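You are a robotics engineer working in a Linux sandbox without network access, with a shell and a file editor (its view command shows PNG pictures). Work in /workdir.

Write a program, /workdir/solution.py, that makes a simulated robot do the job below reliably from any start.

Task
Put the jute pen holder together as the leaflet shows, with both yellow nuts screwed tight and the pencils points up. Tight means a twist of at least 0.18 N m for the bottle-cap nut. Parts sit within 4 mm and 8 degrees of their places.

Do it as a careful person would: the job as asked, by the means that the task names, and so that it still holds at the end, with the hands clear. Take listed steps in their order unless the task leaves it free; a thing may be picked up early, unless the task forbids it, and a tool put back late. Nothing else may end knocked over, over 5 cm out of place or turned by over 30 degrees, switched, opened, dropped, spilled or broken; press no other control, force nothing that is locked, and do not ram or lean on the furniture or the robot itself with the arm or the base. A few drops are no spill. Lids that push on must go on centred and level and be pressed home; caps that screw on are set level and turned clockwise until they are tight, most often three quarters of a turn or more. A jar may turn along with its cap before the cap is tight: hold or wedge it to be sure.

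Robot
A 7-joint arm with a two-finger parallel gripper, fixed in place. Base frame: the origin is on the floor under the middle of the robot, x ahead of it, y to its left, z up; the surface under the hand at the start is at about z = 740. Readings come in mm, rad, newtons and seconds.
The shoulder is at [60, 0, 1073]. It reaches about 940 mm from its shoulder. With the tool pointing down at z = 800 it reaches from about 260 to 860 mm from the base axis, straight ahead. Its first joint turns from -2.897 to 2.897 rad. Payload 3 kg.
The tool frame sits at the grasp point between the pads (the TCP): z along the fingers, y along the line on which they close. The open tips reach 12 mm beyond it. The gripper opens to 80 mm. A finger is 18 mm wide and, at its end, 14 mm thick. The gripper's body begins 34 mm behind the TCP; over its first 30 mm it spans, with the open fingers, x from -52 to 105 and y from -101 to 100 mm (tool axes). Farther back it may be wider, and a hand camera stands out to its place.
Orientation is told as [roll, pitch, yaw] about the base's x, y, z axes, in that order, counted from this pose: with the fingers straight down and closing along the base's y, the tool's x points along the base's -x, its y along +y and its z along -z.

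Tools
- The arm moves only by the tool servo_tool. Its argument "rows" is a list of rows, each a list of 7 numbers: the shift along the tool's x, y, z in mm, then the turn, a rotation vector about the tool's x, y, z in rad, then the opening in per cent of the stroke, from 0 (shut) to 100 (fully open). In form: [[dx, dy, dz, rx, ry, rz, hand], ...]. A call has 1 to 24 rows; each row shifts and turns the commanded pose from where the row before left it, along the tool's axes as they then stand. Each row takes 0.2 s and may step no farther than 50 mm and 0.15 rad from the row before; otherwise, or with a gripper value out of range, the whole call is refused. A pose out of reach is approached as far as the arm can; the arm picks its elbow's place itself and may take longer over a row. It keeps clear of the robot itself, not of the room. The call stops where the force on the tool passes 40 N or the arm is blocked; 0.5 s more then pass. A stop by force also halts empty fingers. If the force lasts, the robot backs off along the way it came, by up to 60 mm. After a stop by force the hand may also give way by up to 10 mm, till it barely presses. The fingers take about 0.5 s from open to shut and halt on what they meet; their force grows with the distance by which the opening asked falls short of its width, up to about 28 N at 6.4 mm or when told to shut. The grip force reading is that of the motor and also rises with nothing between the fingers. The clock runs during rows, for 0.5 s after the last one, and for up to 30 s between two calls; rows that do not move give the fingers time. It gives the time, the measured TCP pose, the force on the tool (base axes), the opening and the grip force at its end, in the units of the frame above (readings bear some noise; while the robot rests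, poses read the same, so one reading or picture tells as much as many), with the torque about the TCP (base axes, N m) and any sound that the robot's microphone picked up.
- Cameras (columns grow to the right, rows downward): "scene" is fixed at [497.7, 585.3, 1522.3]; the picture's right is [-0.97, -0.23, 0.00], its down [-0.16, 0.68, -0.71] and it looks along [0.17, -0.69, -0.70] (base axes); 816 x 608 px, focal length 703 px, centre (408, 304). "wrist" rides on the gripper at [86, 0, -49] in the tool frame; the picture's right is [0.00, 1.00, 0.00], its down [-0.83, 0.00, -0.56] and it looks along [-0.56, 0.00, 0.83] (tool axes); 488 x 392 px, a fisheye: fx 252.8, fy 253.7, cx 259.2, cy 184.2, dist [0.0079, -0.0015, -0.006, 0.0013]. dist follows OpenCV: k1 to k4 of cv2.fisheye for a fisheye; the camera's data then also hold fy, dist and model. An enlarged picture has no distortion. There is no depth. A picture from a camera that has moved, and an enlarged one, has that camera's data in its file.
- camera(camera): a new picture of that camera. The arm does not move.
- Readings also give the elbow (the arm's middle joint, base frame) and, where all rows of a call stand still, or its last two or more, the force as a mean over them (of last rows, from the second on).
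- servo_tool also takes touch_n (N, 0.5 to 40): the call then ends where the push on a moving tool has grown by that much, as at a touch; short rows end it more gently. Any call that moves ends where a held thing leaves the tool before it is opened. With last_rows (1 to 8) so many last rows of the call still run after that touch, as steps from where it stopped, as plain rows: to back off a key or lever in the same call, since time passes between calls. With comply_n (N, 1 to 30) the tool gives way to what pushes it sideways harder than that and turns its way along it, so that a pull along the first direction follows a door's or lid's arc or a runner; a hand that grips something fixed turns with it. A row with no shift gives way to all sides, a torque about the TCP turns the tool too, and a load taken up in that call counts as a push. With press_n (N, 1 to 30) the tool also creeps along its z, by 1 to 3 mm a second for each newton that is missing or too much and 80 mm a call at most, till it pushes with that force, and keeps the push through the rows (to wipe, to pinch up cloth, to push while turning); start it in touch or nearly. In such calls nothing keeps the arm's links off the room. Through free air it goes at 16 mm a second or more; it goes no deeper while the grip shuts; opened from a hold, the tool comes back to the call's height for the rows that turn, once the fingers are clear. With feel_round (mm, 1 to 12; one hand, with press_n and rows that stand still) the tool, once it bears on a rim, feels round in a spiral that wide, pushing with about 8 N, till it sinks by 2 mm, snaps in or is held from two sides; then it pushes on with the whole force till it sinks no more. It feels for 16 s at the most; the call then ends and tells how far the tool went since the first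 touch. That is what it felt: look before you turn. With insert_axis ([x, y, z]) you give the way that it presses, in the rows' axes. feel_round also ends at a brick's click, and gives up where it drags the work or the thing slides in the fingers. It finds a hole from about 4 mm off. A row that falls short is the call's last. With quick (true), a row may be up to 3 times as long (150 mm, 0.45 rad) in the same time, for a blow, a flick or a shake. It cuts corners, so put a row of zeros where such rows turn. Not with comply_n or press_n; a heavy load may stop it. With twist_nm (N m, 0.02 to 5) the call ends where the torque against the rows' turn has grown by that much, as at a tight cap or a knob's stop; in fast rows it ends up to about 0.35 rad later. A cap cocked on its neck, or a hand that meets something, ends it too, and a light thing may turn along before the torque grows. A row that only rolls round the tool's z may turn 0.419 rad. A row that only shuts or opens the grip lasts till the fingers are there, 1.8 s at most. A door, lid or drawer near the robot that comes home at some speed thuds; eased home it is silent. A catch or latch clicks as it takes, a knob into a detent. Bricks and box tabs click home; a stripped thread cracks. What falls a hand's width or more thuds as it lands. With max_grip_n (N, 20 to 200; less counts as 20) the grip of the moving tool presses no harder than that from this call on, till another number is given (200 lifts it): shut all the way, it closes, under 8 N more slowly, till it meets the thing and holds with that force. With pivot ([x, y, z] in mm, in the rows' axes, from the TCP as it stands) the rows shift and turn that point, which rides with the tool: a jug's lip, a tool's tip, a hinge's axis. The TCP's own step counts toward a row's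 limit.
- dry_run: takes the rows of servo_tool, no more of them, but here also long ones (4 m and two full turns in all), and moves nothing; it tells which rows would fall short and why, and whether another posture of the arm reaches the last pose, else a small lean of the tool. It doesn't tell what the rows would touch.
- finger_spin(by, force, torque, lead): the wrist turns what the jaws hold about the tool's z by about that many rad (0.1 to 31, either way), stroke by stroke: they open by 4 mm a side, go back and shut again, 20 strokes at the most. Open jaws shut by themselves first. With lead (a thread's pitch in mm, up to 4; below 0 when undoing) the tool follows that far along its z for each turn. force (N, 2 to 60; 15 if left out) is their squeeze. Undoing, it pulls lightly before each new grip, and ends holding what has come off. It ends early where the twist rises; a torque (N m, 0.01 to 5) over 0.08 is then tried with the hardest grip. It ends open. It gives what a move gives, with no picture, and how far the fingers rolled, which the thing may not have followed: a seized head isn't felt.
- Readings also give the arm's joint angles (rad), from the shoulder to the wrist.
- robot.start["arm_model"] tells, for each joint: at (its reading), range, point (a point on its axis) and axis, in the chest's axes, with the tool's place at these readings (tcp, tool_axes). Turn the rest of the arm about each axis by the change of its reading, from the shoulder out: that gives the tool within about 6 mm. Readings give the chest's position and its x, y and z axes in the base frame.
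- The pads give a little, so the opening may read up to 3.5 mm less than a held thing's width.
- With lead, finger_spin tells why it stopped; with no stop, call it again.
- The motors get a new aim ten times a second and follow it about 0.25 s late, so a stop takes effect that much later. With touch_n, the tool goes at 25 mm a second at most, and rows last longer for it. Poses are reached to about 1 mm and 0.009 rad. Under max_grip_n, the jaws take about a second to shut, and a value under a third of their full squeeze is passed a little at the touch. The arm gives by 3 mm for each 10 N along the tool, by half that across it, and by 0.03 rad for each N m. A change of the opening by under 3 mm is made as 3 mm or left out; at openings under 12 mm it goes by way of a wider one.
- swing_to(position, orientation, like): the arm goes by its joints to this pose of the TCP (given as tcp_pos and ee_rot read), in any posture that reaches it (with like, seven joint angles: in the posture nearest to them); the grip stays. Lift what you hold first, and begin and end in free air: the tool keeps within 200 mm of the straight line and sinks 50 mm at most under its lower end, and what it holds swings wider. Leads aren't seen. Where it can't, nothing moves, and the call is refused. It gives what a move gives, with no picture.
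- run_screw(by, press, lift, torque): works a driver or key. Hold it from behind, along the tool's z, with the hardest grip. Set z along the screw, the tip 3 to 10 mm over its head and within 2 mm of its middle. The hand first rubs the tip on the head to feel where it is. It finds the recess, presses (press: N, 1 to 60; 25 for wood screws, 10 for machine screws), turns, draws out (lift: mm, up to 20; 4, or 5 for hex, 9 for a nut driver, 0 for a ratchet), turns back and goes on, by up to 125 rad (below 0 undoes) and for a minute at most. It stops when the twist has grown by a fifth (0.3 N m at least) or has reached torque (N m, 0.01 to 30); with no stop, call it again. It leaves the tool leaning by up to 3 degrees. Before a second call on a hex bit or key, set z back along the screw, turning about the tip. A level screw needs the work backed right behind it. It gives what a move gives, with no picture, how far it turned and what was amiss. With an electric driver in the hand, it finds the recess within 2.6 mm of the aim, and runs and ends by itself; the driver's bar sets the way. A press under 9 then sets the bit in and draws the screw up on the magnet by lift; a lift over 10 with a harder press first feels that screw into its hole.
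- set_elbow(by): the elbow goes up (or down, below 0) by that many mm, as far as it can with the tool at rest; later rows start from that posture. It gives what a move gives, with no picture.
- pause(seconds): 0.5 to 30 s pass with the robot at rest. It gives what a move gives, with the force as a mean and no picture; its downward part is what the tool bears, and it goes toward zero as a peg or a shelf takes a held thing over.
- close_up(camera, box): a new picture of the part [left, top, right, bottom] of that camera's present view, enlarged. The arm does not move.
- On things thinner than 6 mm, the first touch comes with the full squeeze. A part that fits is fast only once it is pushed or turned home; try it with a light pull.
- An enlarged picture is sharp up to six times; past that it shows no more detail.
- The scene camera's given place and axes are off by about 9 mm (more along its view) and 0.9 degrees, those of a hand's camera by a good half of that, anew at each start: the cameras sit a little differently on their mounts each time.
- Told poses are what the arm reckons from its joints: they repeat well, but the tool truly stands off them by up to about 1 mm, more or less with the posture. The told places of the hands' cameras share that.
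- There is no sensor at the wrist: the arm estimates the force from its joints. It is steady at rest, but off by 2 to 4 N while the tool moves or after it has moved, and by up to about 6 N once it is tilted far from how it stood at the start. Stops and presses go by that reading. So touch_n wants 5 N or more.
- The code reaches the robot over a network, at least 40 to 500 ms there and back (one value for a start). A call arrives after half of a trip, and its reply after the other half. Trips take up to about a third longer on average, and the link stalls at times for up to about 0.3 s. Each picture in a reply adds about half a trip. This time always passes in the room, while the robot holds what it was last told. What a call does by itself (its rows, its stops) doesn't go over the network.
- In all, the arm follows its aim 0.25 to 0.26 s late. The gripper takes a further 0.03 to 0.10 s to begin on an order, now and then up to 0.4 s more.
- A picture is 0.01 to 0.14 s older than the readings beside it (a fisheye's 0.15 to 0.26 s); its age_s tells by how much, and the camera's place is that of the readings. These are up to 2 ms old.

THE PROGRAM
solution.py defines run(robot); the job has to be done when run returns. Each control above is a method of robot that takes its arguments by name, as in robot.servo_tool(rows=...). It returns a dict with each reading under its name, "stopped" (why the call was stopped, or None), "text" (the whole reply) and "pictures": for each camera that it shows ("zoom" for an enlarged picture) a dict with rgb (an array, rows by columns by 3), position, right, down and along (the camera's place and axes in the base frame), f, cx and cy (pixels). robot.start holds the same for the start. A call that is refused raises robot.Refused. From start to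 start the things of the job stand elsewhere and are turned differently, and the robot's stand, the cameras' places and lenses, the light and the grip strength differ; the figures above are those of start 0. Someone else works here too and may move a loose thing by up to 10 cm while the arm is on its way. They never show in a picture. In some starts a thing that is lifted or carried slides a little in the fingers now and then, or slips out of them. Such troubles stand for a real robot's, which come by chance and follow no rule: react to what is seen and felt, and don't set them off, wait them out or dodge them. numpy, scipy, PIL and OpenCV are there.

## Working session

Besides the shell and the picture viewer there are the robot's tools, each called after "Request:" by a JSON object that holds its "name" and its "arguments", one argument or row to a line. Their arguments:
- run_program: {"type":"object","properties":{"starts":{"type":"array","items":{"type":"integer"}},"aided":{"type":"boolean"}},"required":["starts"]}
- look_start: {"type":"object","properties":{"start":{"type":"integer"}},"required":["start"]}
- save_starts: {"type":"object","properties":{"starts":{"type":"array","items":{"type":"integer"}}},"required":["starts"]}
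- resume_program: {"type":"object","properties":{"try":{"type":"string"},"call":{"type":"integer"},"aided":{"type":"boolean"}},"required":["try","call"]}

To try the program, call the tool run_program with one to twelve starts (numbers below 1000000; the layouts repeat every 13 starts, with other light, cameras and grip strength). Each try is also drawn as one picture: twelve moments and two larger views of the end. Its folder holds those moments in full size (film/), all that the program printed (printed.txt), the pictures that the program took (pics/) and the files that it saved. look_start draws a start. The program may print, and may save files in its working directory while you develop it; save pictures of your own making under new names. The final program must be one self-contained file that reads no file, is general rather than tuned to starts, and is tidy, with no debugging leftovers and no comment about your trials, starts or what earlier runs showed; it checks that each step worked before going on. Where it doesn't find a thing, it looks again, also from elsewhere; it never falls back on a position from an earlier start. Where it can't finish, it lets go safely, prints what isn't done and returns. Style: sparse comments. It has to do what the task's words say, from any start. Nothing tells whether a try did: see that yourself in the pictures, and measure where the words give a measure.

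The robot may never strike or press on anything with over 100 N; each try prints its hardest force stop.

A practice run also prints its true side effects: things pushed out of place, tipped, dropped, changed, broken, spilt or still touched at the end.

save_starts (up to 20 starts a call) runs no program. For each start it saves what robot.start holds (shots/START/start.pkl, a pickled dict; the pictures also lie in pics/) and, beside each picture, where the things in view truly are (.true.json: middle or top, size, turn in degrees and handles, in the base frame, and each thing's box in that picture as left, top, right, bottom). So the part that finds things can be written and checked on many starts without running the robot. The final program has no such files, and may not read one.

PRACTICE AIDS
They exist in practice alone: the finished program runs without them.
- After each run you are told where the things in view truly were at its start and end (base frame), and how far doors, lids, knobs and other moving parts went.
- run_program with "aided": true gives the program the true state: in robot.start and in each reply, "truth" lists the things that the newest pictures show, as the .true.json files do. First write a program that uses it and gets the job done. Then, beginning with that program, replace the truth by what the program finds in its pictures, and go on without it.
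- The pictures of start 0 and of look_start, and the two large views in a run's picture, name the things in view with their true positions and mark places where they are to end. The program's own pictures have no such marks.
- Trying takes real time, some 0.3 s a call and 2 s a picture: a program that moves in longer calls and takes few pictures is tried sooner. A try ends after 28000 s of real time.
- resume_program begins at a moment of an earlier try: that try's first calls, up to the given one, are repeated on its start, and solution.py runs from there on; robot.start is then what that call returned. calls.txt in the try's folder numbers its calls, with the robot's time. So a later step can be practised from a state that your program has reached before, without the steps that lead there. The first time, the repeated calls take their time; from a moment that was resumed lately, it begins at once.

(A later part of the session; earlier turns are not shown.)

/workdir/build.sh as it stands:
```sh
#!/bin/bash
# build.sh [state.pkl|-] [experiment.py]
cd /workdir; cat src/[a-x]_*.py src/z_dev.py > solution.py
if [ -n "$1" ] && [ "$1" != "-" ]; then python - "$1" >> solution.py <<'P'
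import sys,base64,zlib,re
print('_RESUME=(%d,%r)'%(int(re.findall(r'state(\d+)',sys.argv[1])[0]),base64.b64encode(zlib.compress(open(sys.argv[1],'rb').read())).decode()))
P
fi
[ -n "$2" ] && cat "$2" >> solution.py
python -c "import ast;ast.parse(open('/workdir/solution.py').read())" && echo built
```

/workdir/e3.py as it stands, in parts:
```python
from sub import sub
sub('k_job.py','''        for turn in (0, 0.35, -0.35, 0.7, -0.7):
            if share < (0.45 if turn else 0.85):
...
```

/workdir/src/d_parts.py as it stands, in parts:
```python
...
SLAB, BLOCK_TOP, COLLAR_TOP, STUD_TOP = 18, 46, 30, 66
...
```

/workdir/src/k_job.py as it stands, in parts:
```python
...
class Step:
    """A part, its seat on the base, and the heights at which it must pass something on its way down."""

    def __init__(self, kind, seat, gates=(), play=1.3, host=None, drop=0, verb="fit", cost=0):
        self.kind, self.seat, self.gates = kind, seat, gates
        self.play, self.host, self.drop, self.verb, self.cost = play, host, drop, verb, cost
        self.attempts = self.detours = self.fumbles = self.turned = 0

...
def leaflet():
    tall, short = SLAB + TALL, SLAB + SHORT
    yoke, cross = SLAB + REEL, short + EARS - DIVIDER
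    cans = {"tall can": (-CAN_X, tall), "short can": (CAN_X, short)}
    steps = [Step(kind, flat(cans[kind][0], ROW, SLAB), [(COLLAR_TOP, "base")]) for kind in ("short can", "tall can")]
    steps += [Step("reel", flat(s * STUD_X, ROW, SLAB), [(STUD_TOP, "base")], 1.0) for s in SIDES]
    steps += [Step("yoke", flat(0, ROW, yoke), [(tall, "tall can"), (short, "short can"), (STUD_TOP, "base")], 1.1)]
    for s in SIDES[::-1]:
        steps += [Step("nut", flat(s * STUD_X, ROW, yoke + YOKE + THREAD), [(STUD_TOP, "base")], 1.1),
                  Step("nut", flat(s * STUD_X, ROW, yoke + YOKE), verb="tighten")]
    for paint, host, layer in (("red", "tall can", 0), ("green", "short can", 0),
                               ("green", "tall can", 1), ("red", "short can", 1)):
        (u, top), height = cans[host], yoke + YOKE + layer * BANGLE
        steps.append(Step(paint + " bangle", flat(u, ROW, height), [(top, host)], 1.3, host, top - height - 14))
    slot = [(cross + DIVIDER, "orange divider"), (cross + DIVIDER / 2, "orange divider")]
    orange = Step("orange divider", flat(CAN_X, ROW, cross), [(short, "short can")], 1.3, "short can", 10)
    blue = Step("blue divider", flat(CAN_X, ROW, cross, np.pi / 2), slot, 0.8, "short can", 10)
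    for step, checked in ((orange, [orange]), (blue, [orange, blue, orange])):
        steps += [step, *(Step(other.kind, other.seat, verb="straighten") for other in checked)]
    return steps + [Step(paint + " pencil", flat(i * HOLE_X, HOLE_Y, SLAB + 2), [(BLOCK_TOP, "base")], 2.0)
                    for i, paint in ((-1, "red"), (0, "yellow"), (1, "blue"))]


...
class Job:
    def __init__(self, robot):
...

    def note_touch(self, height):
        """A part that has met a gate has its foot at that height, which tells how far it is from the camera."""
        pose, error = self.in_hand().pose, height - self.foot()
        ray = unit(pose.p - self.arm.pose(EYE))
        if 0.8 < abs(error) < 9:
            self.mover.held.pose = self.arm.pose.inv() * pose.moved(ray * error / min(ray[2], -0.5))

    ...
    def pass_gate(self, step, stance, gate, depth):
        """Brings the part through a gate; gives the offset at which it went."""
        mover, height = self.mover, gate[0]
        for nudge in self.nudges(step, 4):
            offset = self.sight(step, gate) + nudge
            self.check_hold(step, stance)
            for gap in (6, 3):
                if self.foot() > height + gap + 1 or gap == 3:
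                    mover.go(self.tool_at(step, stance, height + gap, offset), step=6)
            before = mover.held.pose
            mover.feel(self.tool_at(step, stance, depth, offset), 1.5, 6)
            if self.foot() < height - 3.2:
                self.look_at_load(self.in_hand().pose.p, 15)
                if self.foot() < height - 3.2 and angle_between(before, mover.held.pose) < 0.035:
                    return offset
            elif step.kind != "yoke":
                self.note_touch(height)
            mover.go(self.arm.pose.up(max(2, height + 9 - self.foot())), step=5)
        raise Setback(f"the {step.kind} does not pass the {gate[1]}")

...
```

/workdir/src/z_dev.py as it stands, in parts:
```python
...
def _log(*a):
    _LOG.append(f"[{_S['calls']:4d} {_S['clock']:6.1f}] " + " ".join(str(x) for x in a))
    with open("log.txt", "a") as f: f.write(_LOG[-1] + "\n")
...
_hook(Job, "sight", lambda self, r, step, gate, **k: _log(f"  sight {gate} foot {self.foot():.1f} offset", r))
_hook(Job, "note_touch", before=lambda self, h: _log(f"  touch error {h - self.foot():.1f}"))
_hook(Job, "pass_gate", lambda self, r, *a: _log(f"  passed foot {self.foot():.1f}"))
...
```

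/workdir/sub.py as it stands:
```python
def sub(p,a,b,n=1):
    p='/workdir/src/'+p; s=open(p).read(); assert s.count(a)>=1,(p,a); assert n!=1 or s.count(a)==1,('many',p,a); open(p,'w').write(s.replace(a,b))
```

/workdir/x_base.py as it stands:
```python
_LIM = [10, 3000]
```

```bash
cd /workdir && grep -n "\.play" src/*.py && cp -r src src_bak12 && python - <<'E'
from sub import sub
sub('k_job.py','''    def __init__(self, kind, seat, gates=(), play=1.3, host=None, drop=0, verb="fit", cost=0):
        self.kind, self.seat, self.gates = kind, seat, gates
''','''    def __init__(self, kind, seat, gates=(), play=1.3, host=None, drop=0, verb="fit", cost=0, chamfer=0.8):
        self.kind, self.seat, self.gates, self.chamfer = kind, seat, gates, chamfer
''')
sub('k_job.py','''[(STUD_TOP, "base")], 1.1),
                  Step("nut"''','''[(STUD_TOP, "base")], 1.1, chamfer=2.4),
                  Step("nut"''')
sub('k_job.py','''[(BLOCK_TOP, "base")], 2.0)''','''[(BLOCK_TOP, "base")], chamfer=2.4)''')
sub('k_job.py','''def note_touch(self, height):''','''def note_touch(self, height, chamfer):''')
sub('k_job.py','''        if 0.8 < abs(error) < 9:''','''        if -9 < error < -0.8 or chamfer < error < 9:''')
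sub('k_job.py','''self.note_touch(height)''','''self.note_touch(height, step.chamfer)''')
sub('z_dev.py','''lambda self, h: _log(f"  touch error''','''lambda self, h, c: _log(f"  touch error''')
E
awk 'length>120' src/[a-x]_*.py; ./build.sh - x_base.py
```

```text
src/k_job.py:10:        self.play, self.host, self.drop, self.verb, self.cost = play, host, drop, verb, cost
src/k_job.py:284:        return step.play * NUDGES[np.abs(NUDGES).max(1) <= reach] @ (toward, np.cross(EZ, toward))
built
```

Request:
{"name": "run_program", "arguments": {
  "starts": [123,124,125,126,127,128,129,130,131,132,133,134],
  "aided": true
}}

```text
start 123: the program ran to its end; ended at 1027 s after 622 calls; force stops 0; side effects: none; picture: runs/050_start123/film.png
truly, at the start (base frame, mm): marble pen holder base middle [517.0, 451.0, 773.0], turned -83.0 degrees; tall twine-wound can middle [303.0, 542.0, 798.0], turned 152.0 degrees; short twine-wound can middle [318.0, 667.0, 775.0], turned -55.0 degrees; white cotton reel middle [548.0, 632.0, 757.0], turned -8.0 degrees; white cotton reel middle [515.0, 710.0, 757.0], turned -127.0 degrees; plywood yoke middle [637.0, 457.0, 758.0], turned -88.0 degrees; red bangle middle [295.0, 454.0, 746.0], turned -94.0 degrees; green bangle middle [318.0, 342.0, 746.0], turned 82.0 degrees; green bangle middle [491.0, 187.0, 746.0], turned 69.0 degrees; red bangle middle [830.0, 216.0, 746.0], turned -9.0 degrees; orange divider middle [592.0, 660.0, 772.0], turned -88.0 degrees; blue divider middle [635.0, 662.0, 772.0], turned -88.0 degrees; red colouring pencil middle [622.0, 237.0, 758.0], turned -178.0 degrees; yellow colouring pencil middle [656.0, 238.0, 758.0], turned 2.0 degrees; blue colouring pencil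 middle [584.0, 235.0, 758.0], turned 2.0 degrees; bottle-cap nut middle [383.0, 531.0, 747.0], turned 92.0 degrees
truly, at the end (base frame, mm): marble pen holder base middle [517.0, 451.0, 773.0], turned -83.0 degrees; tall twine-wound can middle [529.0, 486.0, 816.0], turned 130.0 degrees; short twine-wound can middle [537.0, 420.0, 793.0], turned -76.0 degrees; white cotton reel middle [545.0, 348.0, 775.0], turned 39.0 degrees; plywood yoke middle [533.0, 452.0, 794.0], turned -83.0 degrees; red bangle middle [530.0, 485.0, 803.0], turned -107.0 degrees; green bangle middle [530.0, 487.0, 815.0], turned 78.0 degrees; green bangle middle [537.0, 420.0, 803.0], turned -24.0 degrees; red bangle middle [537.0, 419.0, 815.0], turned 57.0 degrees; orange divider middle [536.0, 420.0, 816.0], turned -84.0 degrees; blue divider middle [536.0, 420.0, 816.0], turned 6.0 degrees; red colouring pencil middle [468.0, 487.0, 829.0], turned 10.0 degrees; yellow colouring pencil middle [476.0, 447.0, 828.0], turned 80.0 degrees; blue colouring pencil middle [482.0, 405.0, 828.0], turned 76.0 degrees; bottle-cap nut middle [521.0, 557.0, 804.0], turned 101.0 degrees; bottle-cap nut middle [545.0, 349.0, 804.0], turned -170.0 degrees
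calls 622 clock 1027.1 left 0 setbacks 0

start 124: the program ran to its end; ended at 1162 s after 680 calls; force stops 0; side effects: none; picture: runs/050_start124/film.png
truly, at the start (base frame, mm): marble pen holder base middle [531.0, 382.0, 773.0], turned -106.0 degrees; tall twine-wound can middle [620.0, 639.0, 798.0], turned -77.0 degrees; short twine-wound can middle [499.0, 581.0, 775.0], turned -118.0 degrees; white cotton reel middle [349.0, 494.0, 757.0], turned 67.0 degrees; white cotton reel middle [706.0, 609.0, 757.0], turned -147.0 degrees; plywood yoke middle [682.0, 325.0, 758.0], turned -94.0 degrees; red bangle middle [673.0, 217.0, 746.0], turned -72.0 degrees; green bangle middle [731.0, 22.0, 746.0], turned -91.0 degrees; green bangle middle [314.0, 57.0, 746.0], turned 83.0 degrees; red bangle middle [488.0, 158.0, 746.0], turned 93.0 degrees; orange divider middle [659.0, 532.0, 772.0], turned -94.0 degrees; blue divider middle [703.0, 529.0, 772.0], turned -94.0 degrees; red colouring pencil middle [644.0, 108.0, 758.0], turned 176.0 degrees; yellow colouring pencil middle [678.0, 105.0, 758.0], turned -4.0 degrees; blue colouring pencil middle [606.0, 110.0, 758.0], turned -4.0 degrees; bottle-cap nut middle [377.0, 386.0, 747.0], turned 40.0 degrees
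truly, at the end (base frame, mm): marble pen holder base middle [530.0, 383.0, 773.0], turned -106.0 degrees; tall twine-wound can middle [554.0, 411.0, 816.0], turned -44.0 degrees; short twine-wound can middle [536.0, 346.0, 793.0], turned -135.0 degrees; plywood yoke middle [545.0, 378.0, 794.0], turned -106.0 degrees; red bangle middle [553.0, 410.0, 803.0], turned 31.0 degrees; green bangle middle [553.0, 411.0, 815.0], turned -59.0 degrees; green bangle middle [538.0, 347.0, 803.0], turned 7.0 degrees; red bangle middle [537.0, 345.0, 815.0], turned 7.0 degrees; orange divider middle [536.0, 346.0, 816.0], turned -106.0 degrees; blue divider middle [536.0, 346.0, 816.0], turned -16.0 degrees; red colouring pencil middle [503.0, 435.0, 828.0], turned -1.0 degrees; yellow colouring pencil middle [490.0, 395.0, 828.0], turned 95.0 degrees; blue colouring pencil middle [480.0, 354.0, 829.0], turned 78.0 degrees; bottle-cap nut middle [576.0, 479.0, 804.0], turned 12.0 degrees; bottle-cap nut middle [516.0, 277.0, 804.0], turned 116.0 degrees; pen holder leaflet middle [874.0, 301.0, 873.0], turned -105.0 degrees
calls 680 clock 1162.2 left 0 setbacks 0

start 125: the program ran to its end; ended at 1236 s after 686 calls; force stops 0; side effects: none; picture: runs/050_start125/film.png
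truly, at the start (base frame, mm): marble pen holder base middle [591.0, 185.0, 773.0], turned -88.0 degrees; tall twine-wound can middle [344.0, 453.0, 798.0], turned -23.0 degrees; short twine-wound can middle [596.0, 483.0, 775.0], turned -33.0 degrees; white cotton reel middle [702.0, 475.0, 757.0], turned -173.0 degrees; white cotton reel middle [415.0, 22.0, 757.0], turned -138.0 degrees; plywood yoke middle [708.0, 182.0, 758.0], turned -83.0 degrees; red bangle middle [527.0, -107.0, 746.0], turned -113.0 degrees; green bangle middle [513.0, -234.0, 746.0], turned -117.0 degrees; green bangle middle [419.0, 93.0, 746.0], turned -73.0 degrees; red bangle middle [624.0, -115.0, 746.0], turned 89.0 degrees; orange divider middle [647.0, 381.0, 772.0], turned -83.0 degrees; blue divider middle [690.0, 387.0, 772.0], turned -83.0 degrees; red colouring pencil middle [711.0, -38.0, 758.0], turned -173.0 degrees; yellow colouring pencil middle [745.0, -34.0, 758.0], turned 7.0 degrees; blue colouring pencil middle [673.0, -43.0, 758.0], turned 7.0 degrees; bottle-cap nut middle [404.0, 349.0, 747.0], turned -31.0 degrees
truly, at the end (base frame, mm): marble pen holder base middle [590.0, 185.0, 773.0], turned -89.0 degrees; tall twine-wound can middle [607.0, 219.0, 816.0], turned 28.0 degrees; short twine-wound can middle [607.0, 152.0, 793.0], turned -36.0 degrees; white cotton reel middle [605.0, 290.0, 775.0], turned 108.0 degrees; white cotton reel middle [609.0, 80.0, 775.0], turned -175.0 degrees; plywood yoke middle [607.0, 185.0, 794.0], turned -89.0 degrees; red bangle middle [608.0, 218.0, 803.0], turned -82.0 degrees; green bangle middle [606.0, 152.0, 803.0], turned -136.0 degrees; green bangle middle [608.0, 219.0, 815.0], turned -62.0 degrees; red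 bangle middle [608.0, 152.0, 815.0], turned -19.0 degrees; orange divider middle [608.0, 152.0, 816.0], turned -89.0 degrees; blue divider middle [608.0, 152.0, 816.0], turned -179.0 degrees; red colouring pencil middle [549.0, 226.0, 828.0], turned 28.0 degrees; yellow colouring pencil middle [550.0, 185.0, 828.0], turned 77.0 degrees; blue colouring pencil middle [551.0, 142.0, 828.0], turned 52.0 degrees; bottle-cap nut middle [604.0, 290.0, 804.0], turned -39.0 degrees
Trying to fit the short can: the short can slipped out.
Trying to fit the yellow pencil: the yellow pencil slipped out.
calls 686 clock 1235.9 left 0 setbacks 2

start 126: the program ran to its end; ended at 1259 s after 679 calls; force stops 0; side effects: none; picture: runs/050_start126/film.png
truly, at the start (base frame, mm): marble pen holder base middle [589.0, 275.0, 773.0], turned -83.0 degrees; tall twine-wound can middle [663.0, 498.0, 798.0], turned -116.0 degrees; short twine-wound can middle [444.0, 515.0, 775.0], turned -165.0 degrees; white cotton reel middle [590.0, 526.0, 757.0], turned -92.0 degrees; white cotton reel middle [827.0, 419.0, 757.0], turned 110.0 degrees; plywood yoke middle [772.0, 256.0, 758.0], turned -94.0 degrees; red bangle middle [422.0, 341.0, 746.0], turned -152.0 degrees; green bangle middle [404.0, 53.0, 746.0], turned -60.0 degrees; green bangle middle [617.0, 81.0, 746.0], turned 131.0 degrees; red bangle middle [493.0, -85.0, 746.0], turned -1.0 degrees; orange divider middle [749.0, 463.0, 772.0], turned -94.0 degrees; blue divider middle [793.0, 460.0, 772.0], turned -94.0 degrees; red colouring pencil middle [732.0, 39.0, 758.0], turned 176.0 degrees; yellow colouring pencil middle [766.0, 37.0, 758.0], turned -4.0 degrees; blue colouring pencil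 middle [695.0, 42.0, 758.0], turned -4.0 degrees; bottle-cap nut middle [482.0, 61.0, 747.0], turned -14.0 degrees
truly, at the end (base frame, mm): marble pen holder base middle [589.0, 276.0, 773.0], turned -84.0 degrees; tall twine-wound can middle [602.0, 311.0, 816.0], turned -131.0 degrees; short twine-wound can middle [608.0, 245.0, 793.0], turned 164.0 degrees; white cotton reel middle [594.0, 382.0, 775.0], turned -155.0 degrees; white cotton reel middle [615.0, 174.0, 775.0], turned -62.0 degrees; plywood yoke middle [605.0, 279.0, 794.0], turned -84.0 degrees; red bangle middle [602.0, 312.0, 803.0], turned -167.0 degrees; green bangle middle [609.0, 246.0, 803.0], turned -113.0 degrees; green bangle middle [602.0, 311.0, 815.0], turned 117.0 degrees; red bangle middle [609.0, 244.0, 815.0], turned -35.0 degrees; orange divider middle [609.0, 245.0, 816.0], turned -84.0 degrees; blue divider middle [609.0, 245.0, 816.0], turned 7.0 degrees; red colouring pencil middle [544.0, 313.0, 828.0], turned 28.0 degrees; yellow colouring pencil middle [549.0, 271.0, 828.0], turned 63.0 degrees; blue colouring pencil middle [553.0, 230.0, 829.0], turned 64.0 degrees; bottle-cap nut middle [616.0, 173.0, 804.0], turned -30.0 degrees
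calls 679 clock 1258.5 left 0 setbacks 0

start 127: the program ran to its end; ended at 1037 s after 650 calls; force stops 0; side effects: none; picture: runs/050_start127/film.png
truly, at the start (base frame, mm): marble pen holder base middle [713.0, 172.0, 773.0], turned -94.0 degrees; tall twine-wound can middle [779.0, 463.0, 798.0], turned -134.0 degrees; short twine-wound can middle [672.0, 370.0, 775.0], turned -139.0 degrees; white cotton reel middle [712.0, 465.0, 757.0], turned 104.0 degrees; white cotton reel middle [490.0, 102.0, 757.0], turned 65.0 degrees; plywood yoke middle [843.0, 174.0, 758.0], turned -90.0 degrees; red bangle middle [531.0, 211.0, 746.0], turned 150.0 degrees; green bangle middle [643.0, -58.0, 746.0], turned 71.0 degrees; green bangle middle [579.0, 96.0, 746.0], turned -2.0 degrees; red bangle middle [500.0, -89.0, 746.0], turned 122.0 degrees; orange divider middle [805.0, 379.0, 772.0], turned -90.0 degrees; blue divider middle [849.0, 379.0, 772.0], turned -90.0 degrees; red colouring pencil middle [820.0, -46.0, 758.0], turned -180.0 degrees; yellow colouring pencil middle [854.0, -45.0, 758.0], turned 0.0 degrees; blue colouring pencil middle [782.0, -46.0, 758.0], turned 0.0 degrees; bottle-cap nut middle [522.0, 457.0, 747.0], turned -154.0 degrees
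truly, at the end (base frame, mm): marble pen holder base middle [711.0, 173.0, 773.0], turned -95.0 degrees; tall twine-wound can middle [730.0, 205.0, 816.0], turned -105.0 degrees; short twine-wound can middle [726.0, 139.0, 793.0], turned -153.0 degrees; white cotton reel middle [736.0, 278.0, 775.0], turned 16.0 degrees; white cotton reel middle [719.0, 68.0, 775.0], turned -19.0 degrees; plywood yoke middle [728.0, 172.0, 794.0], turned -95.0 degrees; red bangle middle [729.0, 205.0, 803.0], turned 144.0 degrees; green bangle middle [725.0, 139.0, 803.0], turned 26.0 degrees; green bangle middle [730.0, 205.0, 815.0], turned 3.0 degrees; red bangle middle [725.0, 140.0, 815.0], turned 78.0 degrees; orange divider middle [726.0, 139.0, 816.0], turned -95.0 degrees; blue divider middle [726.0, 139.0, 816.0], turned -5.0 degrees; red colouring pencil middle [673.0, 219.0, 828.0], turned -71.0 degrees; yellow colouring pencil middle [667.0, 175.0, 829.0], turned 47.0 degrees; blue colouring pencil middle [667.0, 135.0, 828.0], turned 59.0 degrees; bottle-cap nut middle [735.0, 277.0, 804.0], turned 33.0 degrees
Trying to fit the red pencil: the way was blocked.
calls 650 clock 1037.2 left 0 setbacks 1

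start 128: the program ran to its end; ended at 1020 s after 637 calls; force stops 0; side effects: none; picture: runs/050_start128/film.png
truly, at the start (base frame, mm): marble pen holder base middle [566.0, 252.0, 773.0], turned -97.0 degrees; tall twine-wound can middle [400.0, 438.0, 798.0], turned -172.0 degrees; short twine-wound can middle [432.0, 538.0, 775.0], turned 77.0 degrees; white cotton reel middle [580.0, 511.0, 757.0], turned -33.0 degrees; white cotton reel middle [484.0, 396.0, 757.0], turned 178.0 degrees; plywood yoke middle [680.0, 243.0, 758.0], turned -95.0 degrees; red bangle middle [348.0, 220.0, 746.0], turned 129.0 degrees; green bangle middle [375.0, 71.0, 746.0], turned 172.0 degrees; green bangle middle [769.0, 17.0, 746.0], turned -63.0 degrees; red bangle middle [483.0, 56.0, 746.0], turned 164.0 degrees; orange divider middle [661.0, 451.0, 772.0], turned -95.0 degrees; blue divider middle [705.0, 447.0, 772.0], turned -95.0 degrees; red colouring pencil middle [637.0, 27.0, 758.0], turned 175.0 degrees; yellow colouring pencil middle [671.0, 24.0, 758.0], turned -5.0 degrees; blue colouring pencil middle [600.0, 30.0, 758.0], turned -5.0 degrees; bottle-cap nut middle [565.0, 426.0, 747.0], turned -174.0 degrees
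truly, at the end (base frame, mm): marble pen holder base middle [565.0, 252.0, 773.0], turned -97.0 degrees; tall twine-wound can middle [586.0, 283.0, 816.0], turned 164.0 degrees; short twine-wound can middle [577.0, 217.0, 793.0], turned 63.0 degrees; white cotton reel middle [593.0, 355.0, 775.0], turned 29.0 degrees; white cotton reel middle [568.0, 146.0, 775.0], turned 89.0 degrees; plywood yoke middle [581.0, 249.0, 794.0], turned -97.0 degrees; red bangle middle [585.0, 283.0, 803.0], turned 112.0 degrees; green bangle middle [586.0, 281.0, 815.0], turned -176.0 degrees; green bangle middle [578.0, 217.0, 803.0], turned -64.0 degrees; red bangle middle [578.0, 217.0, 815.0], turned 97.0 degrees; orange divider middle [576.0, 217.0, 816.0], turned -96.0 degrees; blue divider middle [576.0, 217.0, 816.0], turned -6.0 degrees; red colouring pencil middle [530.0, 298.0, 828.0], turned -10.0 degrees; yellow colouring pencil middle [524.0, 257.0, 828.0], turned 65.0 degrees; blue colouring pencil middle [518.0, 213.0, 829.0], turned 63.0 degrees; bottle-cap nut middle [593.0, 354.0, 804.0], turned 151.0 degrees
calls 637 clock 1019.8 left 0 setbacks 0

start 129: the program ran to its end; ended at 1078 s after 663 calls; force stops 0; side effects: none; picture: runs/050_start129/film.png
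truly, at the start (base frame, mm): marble pen holder base middle [534.0, 326.0, 773.0], turned -84.0 degrees; tall twine-wound can middle [434.0, 558.0, 798.0], turned -88.0 degrees; short twine-wound can middle [532.0, 551.0, 775.0], turned -34.0 degrees; white cotton reel middle [301.0, 450.0, 757.0], turned -87.0 degrees; white cotton reel middle [316.0, 539.0, 757.0], turned 3.0 degrees; plywood yoke middle [678.0, 336.0, 758.0], turned -87.0 degrees; red bangle middle [464.0, 84.0, 746.0], turned -85.0 degrees; green bangle middle [360.0, 181.0, 746.0], turned 138.0 degrees; green bangle middle [323.0, 71.0, 746.0], turned 148.0 degrees; red bangle middle [554.0, 128.0, 746.0], turned -120.0 degrees; orange divider middle [629.0, 539.0, 772.0], turned -87.0 degrees; blue divider middle [673.0, 541.0, 772.0], turned -87.0 degrees; red colouring pencil middle [667.0, 116.0, 758.0], turned -177.0 degrees; yellow colouring pencil middle [701.0, 118.0, 758.0], turned 3.0 degrees; blue colouring pencil middle [629.0, 114.0, 758.0], turned 3.0 degrees; bottle-cap nut middle [665.0, 643.0, 747.0], turned -3.0 degrees
truly, at the end (base frame, mm): marble pen holder base middle [533.0, 326.0, 773.0], turned -84.0 degrees; tall twine-wound can middle [547.0, 360.0, 816.0], turned -110.0 degrees; short twine-wound can middle [553.0, 295.0, 793.0], turned -57.0 degrees; white cotton reel middle [560.0, 224.0, 775.0], turned 169.0 degrees; white cotton reel middle [538.0, 432.0, 775.0], turned 0.0 degrees; plywood yoke middle [550.0, 329.0, 794.0], turned -84.0 degrees; red bangle middle [554.0, 295.0, 815.0], turned -141.0 degrees; green bangle middle [545.0, 360.0, 815.0], turned 155.0 degrees; green bangle middle [555.0, 295.0, 803.0], turned 83.0 degrees; red bangle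 middle [547.0, 361.0, 803.0], turned -114.0 degrees; orange divider middle [555.0, 296.0, 816.0], turned -84.0 degrees; blue divider middle [555.0, 295.0, 816.0], turned 7.0 degrees; red colouring pencil middle [488.0, 363.0, 828.0], turned 56.0 degrees; yellow colouring pencil middle [492.0, 323.0, 828.0], turned 69.0 degrees; blue colouring pencil middle [497.0, 280.0, 829.0], turned 69.0 degrees; bottle-cap nut middle [539.0, 432.0, 804.0], turned 55.0 degrees
calls 663 clock 1078.4 left 0 setbacks 0

start 130: the program ran to its end; ended at 1112 s after 646 calls; force stops 0; side effects: none; picture: runs/050_start130/film.png
truly, at the start (base frame, mm): marble pen holder base middle [678.0, -79.0, 773.0], turned -136.0 degrees; tall twine-wound can middle [807.0, 162.0, 798.0], turned -94.0 degrees; short twine-wound can middle [900.0, 121.0, 775.0], turned -110.0 degrees; white cotton reel middle [697.0, 173.0, 757.0], turned -174.0 degrees; white cotton reel middle [531.0, -177.0, 757.0], turned 7.0 degrees; plywood yoke middle [764.0, -166.0, 758.0], turned -134.0 degrees; red bangle middle [349.0, -275.0, 746.0], turned -34.0 degrees; green bangle middle [675.0, -253.0, 746.0], turned 59.0 degrees; green bangle middle [418.0, -29.0, 746.0], turned 107.0 degrees; red bangle middle [680.0, -404.0, 746.0], turned -27.0 degrees; orange divider middle [879.0, 7.0, 772.0], turned -134.0 degrees; blue divider middle [911.0, -23.0, 772.0], turned -134.0 degrees; red colouring pencil middle [594.0, -307.0, 758.0], turned 136.0 degrees; yellow colouring pencil middle [617.0, -334.0, 758.0], turned -44.0 degrees; blue colouring pencil middle [567.0, -281.0, 758.0], turned -44.0 degrees; bottle-cap nut middle [494.0, 71.0, 747.0], turned -160.0 degrees
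truly, at the end (base frame, mm): marble pen holder base middle [678.0, -78.0, 773.0], turned -136.0 degrees; tall twine-wound can middle [714.0, -67.0, 816.0], turned -110.0 degrees; short twine-wound can middle [665.0, -112.0, 793.0], turned -76.0 degrees; white cotton reel middle [765.0, -15.0, 775.0], turned 169.0 degrees; white cotton reel middle [615.0, -163.0, 775.0], turned -68.0 degrees; plywood yoke middle [689.0, -90.0, 794.0], turned -136.0 degrees; red bangle middle [665.0, -112.0, 815.0], turned -88.0 degrees; green bangle middle [714.0, -68.0, 815.0], turned -6.0 degrees; green bangle middle [666.0, -112.0, 803.0], turned 5.0 degrees; red bangle middle [713.0, -67.0, 803.0], turned -4.0 degrees; orange divider middle [666.0, -112.0, 816.0], turned -136.0 degrees; blue divider middle [665.0, -112.0, 816.0], turned -46.0 degrees; red colouring pencil middle [680.0, -19.0, 828.0], turned -37.0 degrees; yellow colouring pencil middle [646.0, -49.0, 829.0], turned 29.0 degrees; blue colouring pencil middle [620.0, -78.0, 828.0], turned 29.0 degrees; bottle-cap nut middle [614.0, -162.0, 804.0], turned 147.0 degrees
calls 646 clock 1111.6 left 0 setbacks 0

start 131: the program ran to its end; ended at 979 s after 622 calls; force stops 0; side effects: none; picture: runs/050_start131/film.png
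truly, at the start (base frame, mm): marble pen holder base middle [281.0, -543.0, 773.0], turned 176.0 degrees; tall twine-wound can middle [551.0, -402.0, 798.0], turned 43.0 degrees; short twine-wound can middle [478.0, -555.0, 775.0], turned -91.0 degrees; white cotton reel middle [353.0, -367.0, 757.0], turned 56.0 degrees; white cotton reel middle [553.0, -591.0, 757.0], turned 168.0 degrees; plywood yoke middle [278.0, -686.0, 758.0], turned 178.0 degrees; red bangle middle [113.0, -444.0, 746.0], turned -2.0 degrees; green bangle middle [68.0, -548.0, 746.0], turned 11.0 degrees; green bangle middle [-15.0, -701.0, 746.0], turned -96.0 degrees; red bangle middle [129.0, -315.0, 746.0], turned 60.0 degrees; orange divider middle [485.0, -658.0, 772.0], turned 178.0 degrees; blue divider middle [483.0, -702.0, 772.0], turned 178.0 degrees; red colouring pencil middle [60.0, -653.0, 758.0], turned 88.0 degrees; yellow colouring pencil middle [59.0, -688.0, 758.0], turned -92.0 degrees; blue colouring pencil middle [62.0, -616.0, 758.0], turned -92.0 degrees; bottle-cap nut middle [264.0, -408.0, 747.0], turned 65.0 degrees
truly, at the end (base frame, mm): marble pen holder base middle [282.0, -543.0, 773.0], turned 176.0 degrees; tall twine-wound can middle [314.0, -562.0, 816.0], turned 18.0 degrees; short twine-wound can middle [249.0, -558.0, 793.0], turned -112.0 degrees; white cotton reel middle [177.0, -553.0, 775.0], turned -39.0 degrees; white cotton reel middle [387.0, -566.0, 775.0], turned 105.0 degrees; plywood yoke middle [281.0, -560.0, 794.0], turned 177.0 degrees; red bangle middle [249.0, -558.0, 815.0], turned -66.0 degrees; green bangle middle [316.0, -561.0, 815.0], turned 0.0 degrees; green bangle middle [249.0, -557.0, 803.0], turned -90.0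 degrees; red bangle middle [314.0, -561.0, 803.0], turned 76.0 degrees; orange divider middle [249.0, -557.0, 816.0], turned 177.0 degrees; blue divider middle [248.0, -557.0, 816.0], turned -94.0 degrees; red colouring pencil middle [326.0, -504.0, 828.0], turned -66.0 degrees; yellow colouring pencil middle [285.0, -502.0, 828.0], turned -31.0 degrees; blue colouring pencil middle [243.0, -499.0, 828.0], turned -36.0 degrees; bottle-cap nut middle [176.0, -553.0, 804.0], turned 46.0 degrees
calls 622 clock 978.8 left 0 setbacks 0

start 132: the program ran to its end; ended at 1267 s after 693 calls; force stops 0; side effects: none; picture: runs/050_start132/film.png
truly, at the start (base frame, mm): marble pen holder base middle [613.0, 289.0, 773.0], turned -101.0 degrees; tall twine-wound can middle [614.0, 502.0, 798.0], turned -72.0 degrees; short twine-wound can middle [371.0, 407.0, 775.0], turned 125.0 degrees; white cotton reel middle [592.0, 582.0, 757.0], turned -76.0 degrees; white cotton reel middle [758.0, 528.0, 757.0], turned 46.0 degrees; plywood yoke middle [729.0, 244.0, 758.0], turned -95.0 degrees; red bangle middle [524.0, -23.0, 746.0], turned -152.0 degrees; green bangle middle [406.0, -7.0, 746.0], turned -159.0 degrees; green bangle middle [404.0, 96.0, 746.0], turned 97.0 degrees; red bangle middle [535.0, 75.0, 746.0], turned 17.0 degrees; orange divider middle [711.0, 451.0, 772.0], turned -95.0 degrees; blue divider middle [755.0, 447.0, 772.0], turned -95.0 degrees; red colouring pencil middle [685.0, 27.0, 758.0], turned 175.0 degrees; yellow colouring pencil middle [720.0, 24.0, 758.0], turned -5.0 degrees; blue colouring pencil middle [648.0, 31.0, 758.0], turned -5.0 degrees; bottle-cap nut middle [479.0, 209.0, 747.0], turned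 -11.0 degrees
truly, at the end (base frame, mm): marble pen holder base middle [613.0, 291.0, 773.0], turned -102.0 degrees; tall twine-wound can middle [636.0, 319.0, 816.0], turned -70.0 degrees; short twine-wound can middle [622.0, 255.0, 793.0], turned 114.0 degrees; white cotton reel middle [649.0, 391.0, 775.0], turned -177.0 degrees; white cotton reel middle [607.0, 185.0, 775.0], turned 10.0 degrees; plywood yoke middle [628.0, 286.0, 794.0], turned -102.0 degrees; red bangle middle [621.0, 254.0, 815.0], turned 157.0 degrees; green bangle middle [621.0, 255.0, 803.0], turned 139.0 degrees; green bangle middle [636.0, 319.0, 815.0], turned 107.0 degrees; red bangle middle [635.0, 318.0, 803.0], turned 35.0 degrees; orange divider middle [622.0, 256.0, 816.0], turned -101.0 degrees; blue divider middle [622.0, 256.0, 816.0], turned -12.0 degrees; red colouring pencil middle [581.0, 340.0, 828.0], turned -2.0 degrees; yellow colouring pencil middle [573.0, 299.0, 828.0], turned 66.0 degrees; blue colouring pencil middle [561.0, 257.0, 829.0], turned 64.0 degrees; bottle-cap nut middle [608.0, 185.0, 804.0], turned -18.0 degrees
Trying to fit the tall can: the tall can slipped out.
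calls 693 clock 1267.3 left 0 setbacks 1

start 133: the program ran to its end; ended at 1080 s after 635 calls; force stops 0; side effects: none; picture: runs/050_start133/film.png
truly, at the start (base frame, mm): marble pen holder base middle [508.0, 405.0, 773.0], turned -88.0 degrees; tall twine-wound can middle [293.0, 559.0, 798.0], turned -110.0 degrees; short twine-wound can middle [367.0, 645.0, 775.0], turned -180.0 degrees; white cotton reel middle [336.0, 451.0, 757.0], turned 21.0 degrees; white cotton reel middle [377.0, 229.0, 757.0], turned -142.0 degrees; plywood yoke middle [662.0, 361.0, 758.0], turned -90.0 degrees; red bangle middle [325.0, 367.0, 746.0], turned 68.0 degrees; green bangle middle [311.0, 166.0, 746.0], turned 179.0 degrees; green bangle middle [450.0, 170.0, 746.0], turned 99.0 degrees; red bangle middle [781.0, 153.0, 746.0], turned 171.0 degrees; orange divider middle [626.0, 566.0, 772.0], turned -90.0 degrees; blue divider middle [670.0, 566.0, 772.0], turned -90.0 degrees; red colouring pencil middle [636.0, 142.0, 758.0], turned 180.0 degrees; yellow colouring pencil middle [670.0, 142.0, 758.0], turned 0.0 degrees; blue colouring pencil middle [598.0, 142.0, 758.0], turned 0.0 degrees; bottle-cap nut middle [473.0, 706.0, 747.0], turned -72.0 degrees
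truly, at the end (base frame, mm): marble pen holder base middle [506.0, 405.0, 773.0], turned -89.0 degrees; tall twine-wound can middle [522.0, 438.0, 816.0], turned -138.0 degrees; short twine-wound can middle [524.0, 373.0, 793.0], turned 140.0 degrees; white cotton reel middle [520.0, 510.0, 775.0], turned 12.0 degrees; white cotton reel middle [525.0, 301.0, 775.0], turned 129.0 degrees; plywood yoke middle [523.0, 405.0, 794.0], turned -89.0 degrees; red bangle middle [521.0, 438.0, 803.0], turned 58.0 degrees; green bangle middle [521.0, 440.0, 815.0], turned -169.0 degrees; green bangle middle [523.0, 374.0, 803.0], turned 30.0 degrees; red bangle middle [522.0, 373.0, 815.0], turned -138.0 degrees; orange divider middle [523.0, 373.0, 816.0], turned -89.0 degrees; blue divider middle [523.0, 373.0, 816.0], turned 1.0 degrees; red colouring pencil middle [464.0, 447.0, 828.0], turned 4.0 degrees; yellow colouring pencil middle [465.0, 404.0, 828.0], turned 77.0 degrees; blue colouring pencil middle [466.0, 362.0, 828.0], turned 77.0 degrees; bottle-cap nut middle [520.0, 510.0, 804.0], turned 142.0 degrees
calls 635 clock 1079.8 left 0 setbacks 0

start 134: the program ran to its end; ended at 1143 s after 680 calls; force stops 0; side effects: none; picture: runs/050_start134/film.png
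truly, at the start (base frame, mm): marble pen holder base middle [488.0, 563.0, 773.0], turned -55.0 degrees; tall twine-wound can middle [261.0, 650.0, 798.0], turned -169.0 degrees; short twine-wound can middle [348.0, 542.0, 775.0], turned -25.0 degrees; white cotton reel middle [283.0, 441.0, 757.0], turned 63.0 degrees; white cotton reel middle [341.0, 744.0, 757.0], turned -2.0 degrees; plywood yoke middle [588.0, 630.0, 758.0], turned -52.0 degrees; red bangle middle [372.0, 332.0, 746.0], turned -95.0 degrees; green bangle middle [455.0, 266.0, 746.0], turned -116.0 degrees; green bangle middle [589.0, 413.0, 746.0], turned 35.0 degrees; red bangle middle [628.0, 328.0, 746.0], turned -116.0 degrees; orange divider middle [432.0, 769.0, 772.0], turned -52.0 degrees; blue divider middle [467.0, 796.0, 772.0], turned -52.0 degrees; red colouring pencil middle [704.0, 442.0, 758.0], turned -142.0 degrees; yellow colouring pencil middle [731.0, 463.0, 758.0], turned 38.0 degrees; blue colouring pencil middle [674.0, 419.0, 758.0], turned 38.0 degrees; bottle-cap nut middle [185.0, 744.0, 747.0], turned -125.0 degrees
truly, at the end (base frame, mm): marble pen holder base middle [485.0, 563.0, 773.0], turned -56.0 degrees; tall twine-wound can middle [480.0, 601.0, 816.0], turned 176.0 degrees; short twine-wound can middle [518.0, 545.0, 793.0], turned -29.0 degrees; white cotton reel middle [558.0, 485.0, 775.0], turned -3.0 degrees; white cotton reel middle [439.0, 660.0, 775.0], turned -79.0 degrees; plywood yoke middle [499.0, 572.0, 794.0], turned -56.0 degrees; red bangle middle [480.0, 601.0, 803.0], turned -90.0 degrees; green bangle middle [519.0, 546.0, 803.0], turned -163.0 degrees; green bangle middle [480.0, 601.0, 815.0], turned 18.0 degrees; red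 bangle middle [519.0, 546.0, 815.0], turned -142.0 degrees; orange divider middle [519.0, 547.0, 816.0], turned 127.0 degrees; blue divider middle [519.0, 547.0, 816.0], turned 36.0 degrees; red colouring pencil middle [428.0, 575.0, 828.0], turned 56.0 degrees; yellow colouring pencil middle [452.0, 537.0, 829.0], turned 86.0 degrees; blue colouring pencil middle [475.0, 506.0, 829.0], turned 86.0 degrees; bottle-cap nut middle [439.0, 659.0, 804.0], turned 56.0 degrees
calls 680 clock 1143.0 left 0 setbacks 0
```

```bash
cd /workdir; grep -c "touch error" runs/050_*/log.txt | tr '\n' ' '; grep -h "touch error" runs/050_*/log.txt | tr '\n' ';'; echo; grep -n -B12 -A8 "way was blocked" runs/050_start127/log.txt | cut -c1-220
```

```text
runs/050_start123/log.txt:0 runs/050_start124/log.txt:2 runs/050_start125/log.txt:1 runs/050_start126/log.txt:0 runs/050_start127/log.txt:0 runs/050_start128/log.txt:1 runs/050_start129/log.txt:1 runs/050_start130/log.txt:3 runs/050_start131/log.txt:0 runs/050_start132/log.txt:0 runs/050_start133/log.txt:1 runs/050_start134/log.txt:1 [ 255  411.4]   touch error 1.0;[ 260  418.1]   touch error 1.5;[ 253  436.2]   touch error 1.8;[ 597  959.3]   touch error 1.5;[ 650 1059.8]   touch error 1.1;[ 564  980.3]   touch error -0.9;[ 628 1085.0]   touch error -0.6;[ 633 1091.8]   touch error 0.1;[ 302  519.1]   touch error 3.1;[ 291  503.3]   touch error 1.9;
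625-[ 562  891.3]         truth err [-0.13  5.64 -0.17] tilt 90 mine 90.0
626-[ 562  891.3]     fit red pencil     sh 0.73 d [ 0.69 -1.69  0.12] deg [ 0.   0.  -0.1] 0.1s
627-[ 562  891.3]     fit red pencil     sh 0.86 d [ 0.65 12.07  0.27] deg [-0.  -0.  -0.1] 0.1s
628-[ 562  891.3]     fit red pencil     sh 0.86 d [ 0.7  -1.88  0.32] deg [-0.  -0.  -0.1] 0.1s
629-[ 562  891.3]     fit red pencil     sh 0.56 d [0.68 0.25 0.07] deg [ 0.   0.  -0.1] 0.1s
630-[ 562  891.3]         truth err [-0.11 -7.18 -0.11] tilt 90 mine 90.0
631-[ 564  896.0]       move ok err [ 0.29 -0.35  0.32] mrad [-2.  1. -7.] F [2.2, -0.2, -0.3] touch
632-[ 565  897.2]       grip (-7,) -> 6.2 41.8 F [-0.4, -0.4, -0.2]
633-[ 567  899.7]   taken width 6.2
634-[ 567  899.7]   put seat [-42. -41.  20.] c0.1 hd 132 op 15 rm 10.8 lift 0
635-[ 569  901.7] REFUSED swing_to it found no way there; nothing moved
636-[ 572  909.3]       move ok err [ 0.29  0.3  59.39] mrad [-5.  0.  2.] F [1.4, -2.4, -1.1] 
637:[ 572  909.3] !!! SETBACK the way was blocked
638-[ 572  909.3]       at [669.2 215.2 960.9] q [-0.73  0.83  1.11  2.33  0.05 -0.57 -0.87]
639-[ 572  909.3] === STEP fit the red pencil [-42. -41.  20.]
640-[ 572  909.3] STATE red pencil
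641-[ 572  909.3]   put seat [-42. -41.  20.] c1.8 hd 42 op 15 rm 12.0 lift 0
642-[ 582  928.7]     fit red pencil     sh 0.87 d [-0.    0.12 -0.79] deg [0.1 0.  0. ] 0.1s
643-[ 582  928.7]         truth err [-0.12  0.21 -0.35] tilt 0 mine 0.2
644-[ 582  928.7]     fit base           sh 0.68 d [0.08 0.33 0.01] deg [-0.   0.   0.1] 0.3s
645-[ 582  928.7]         truth err [ 0.17  0.65 -0.23] tilt 0 mine 0.0
```

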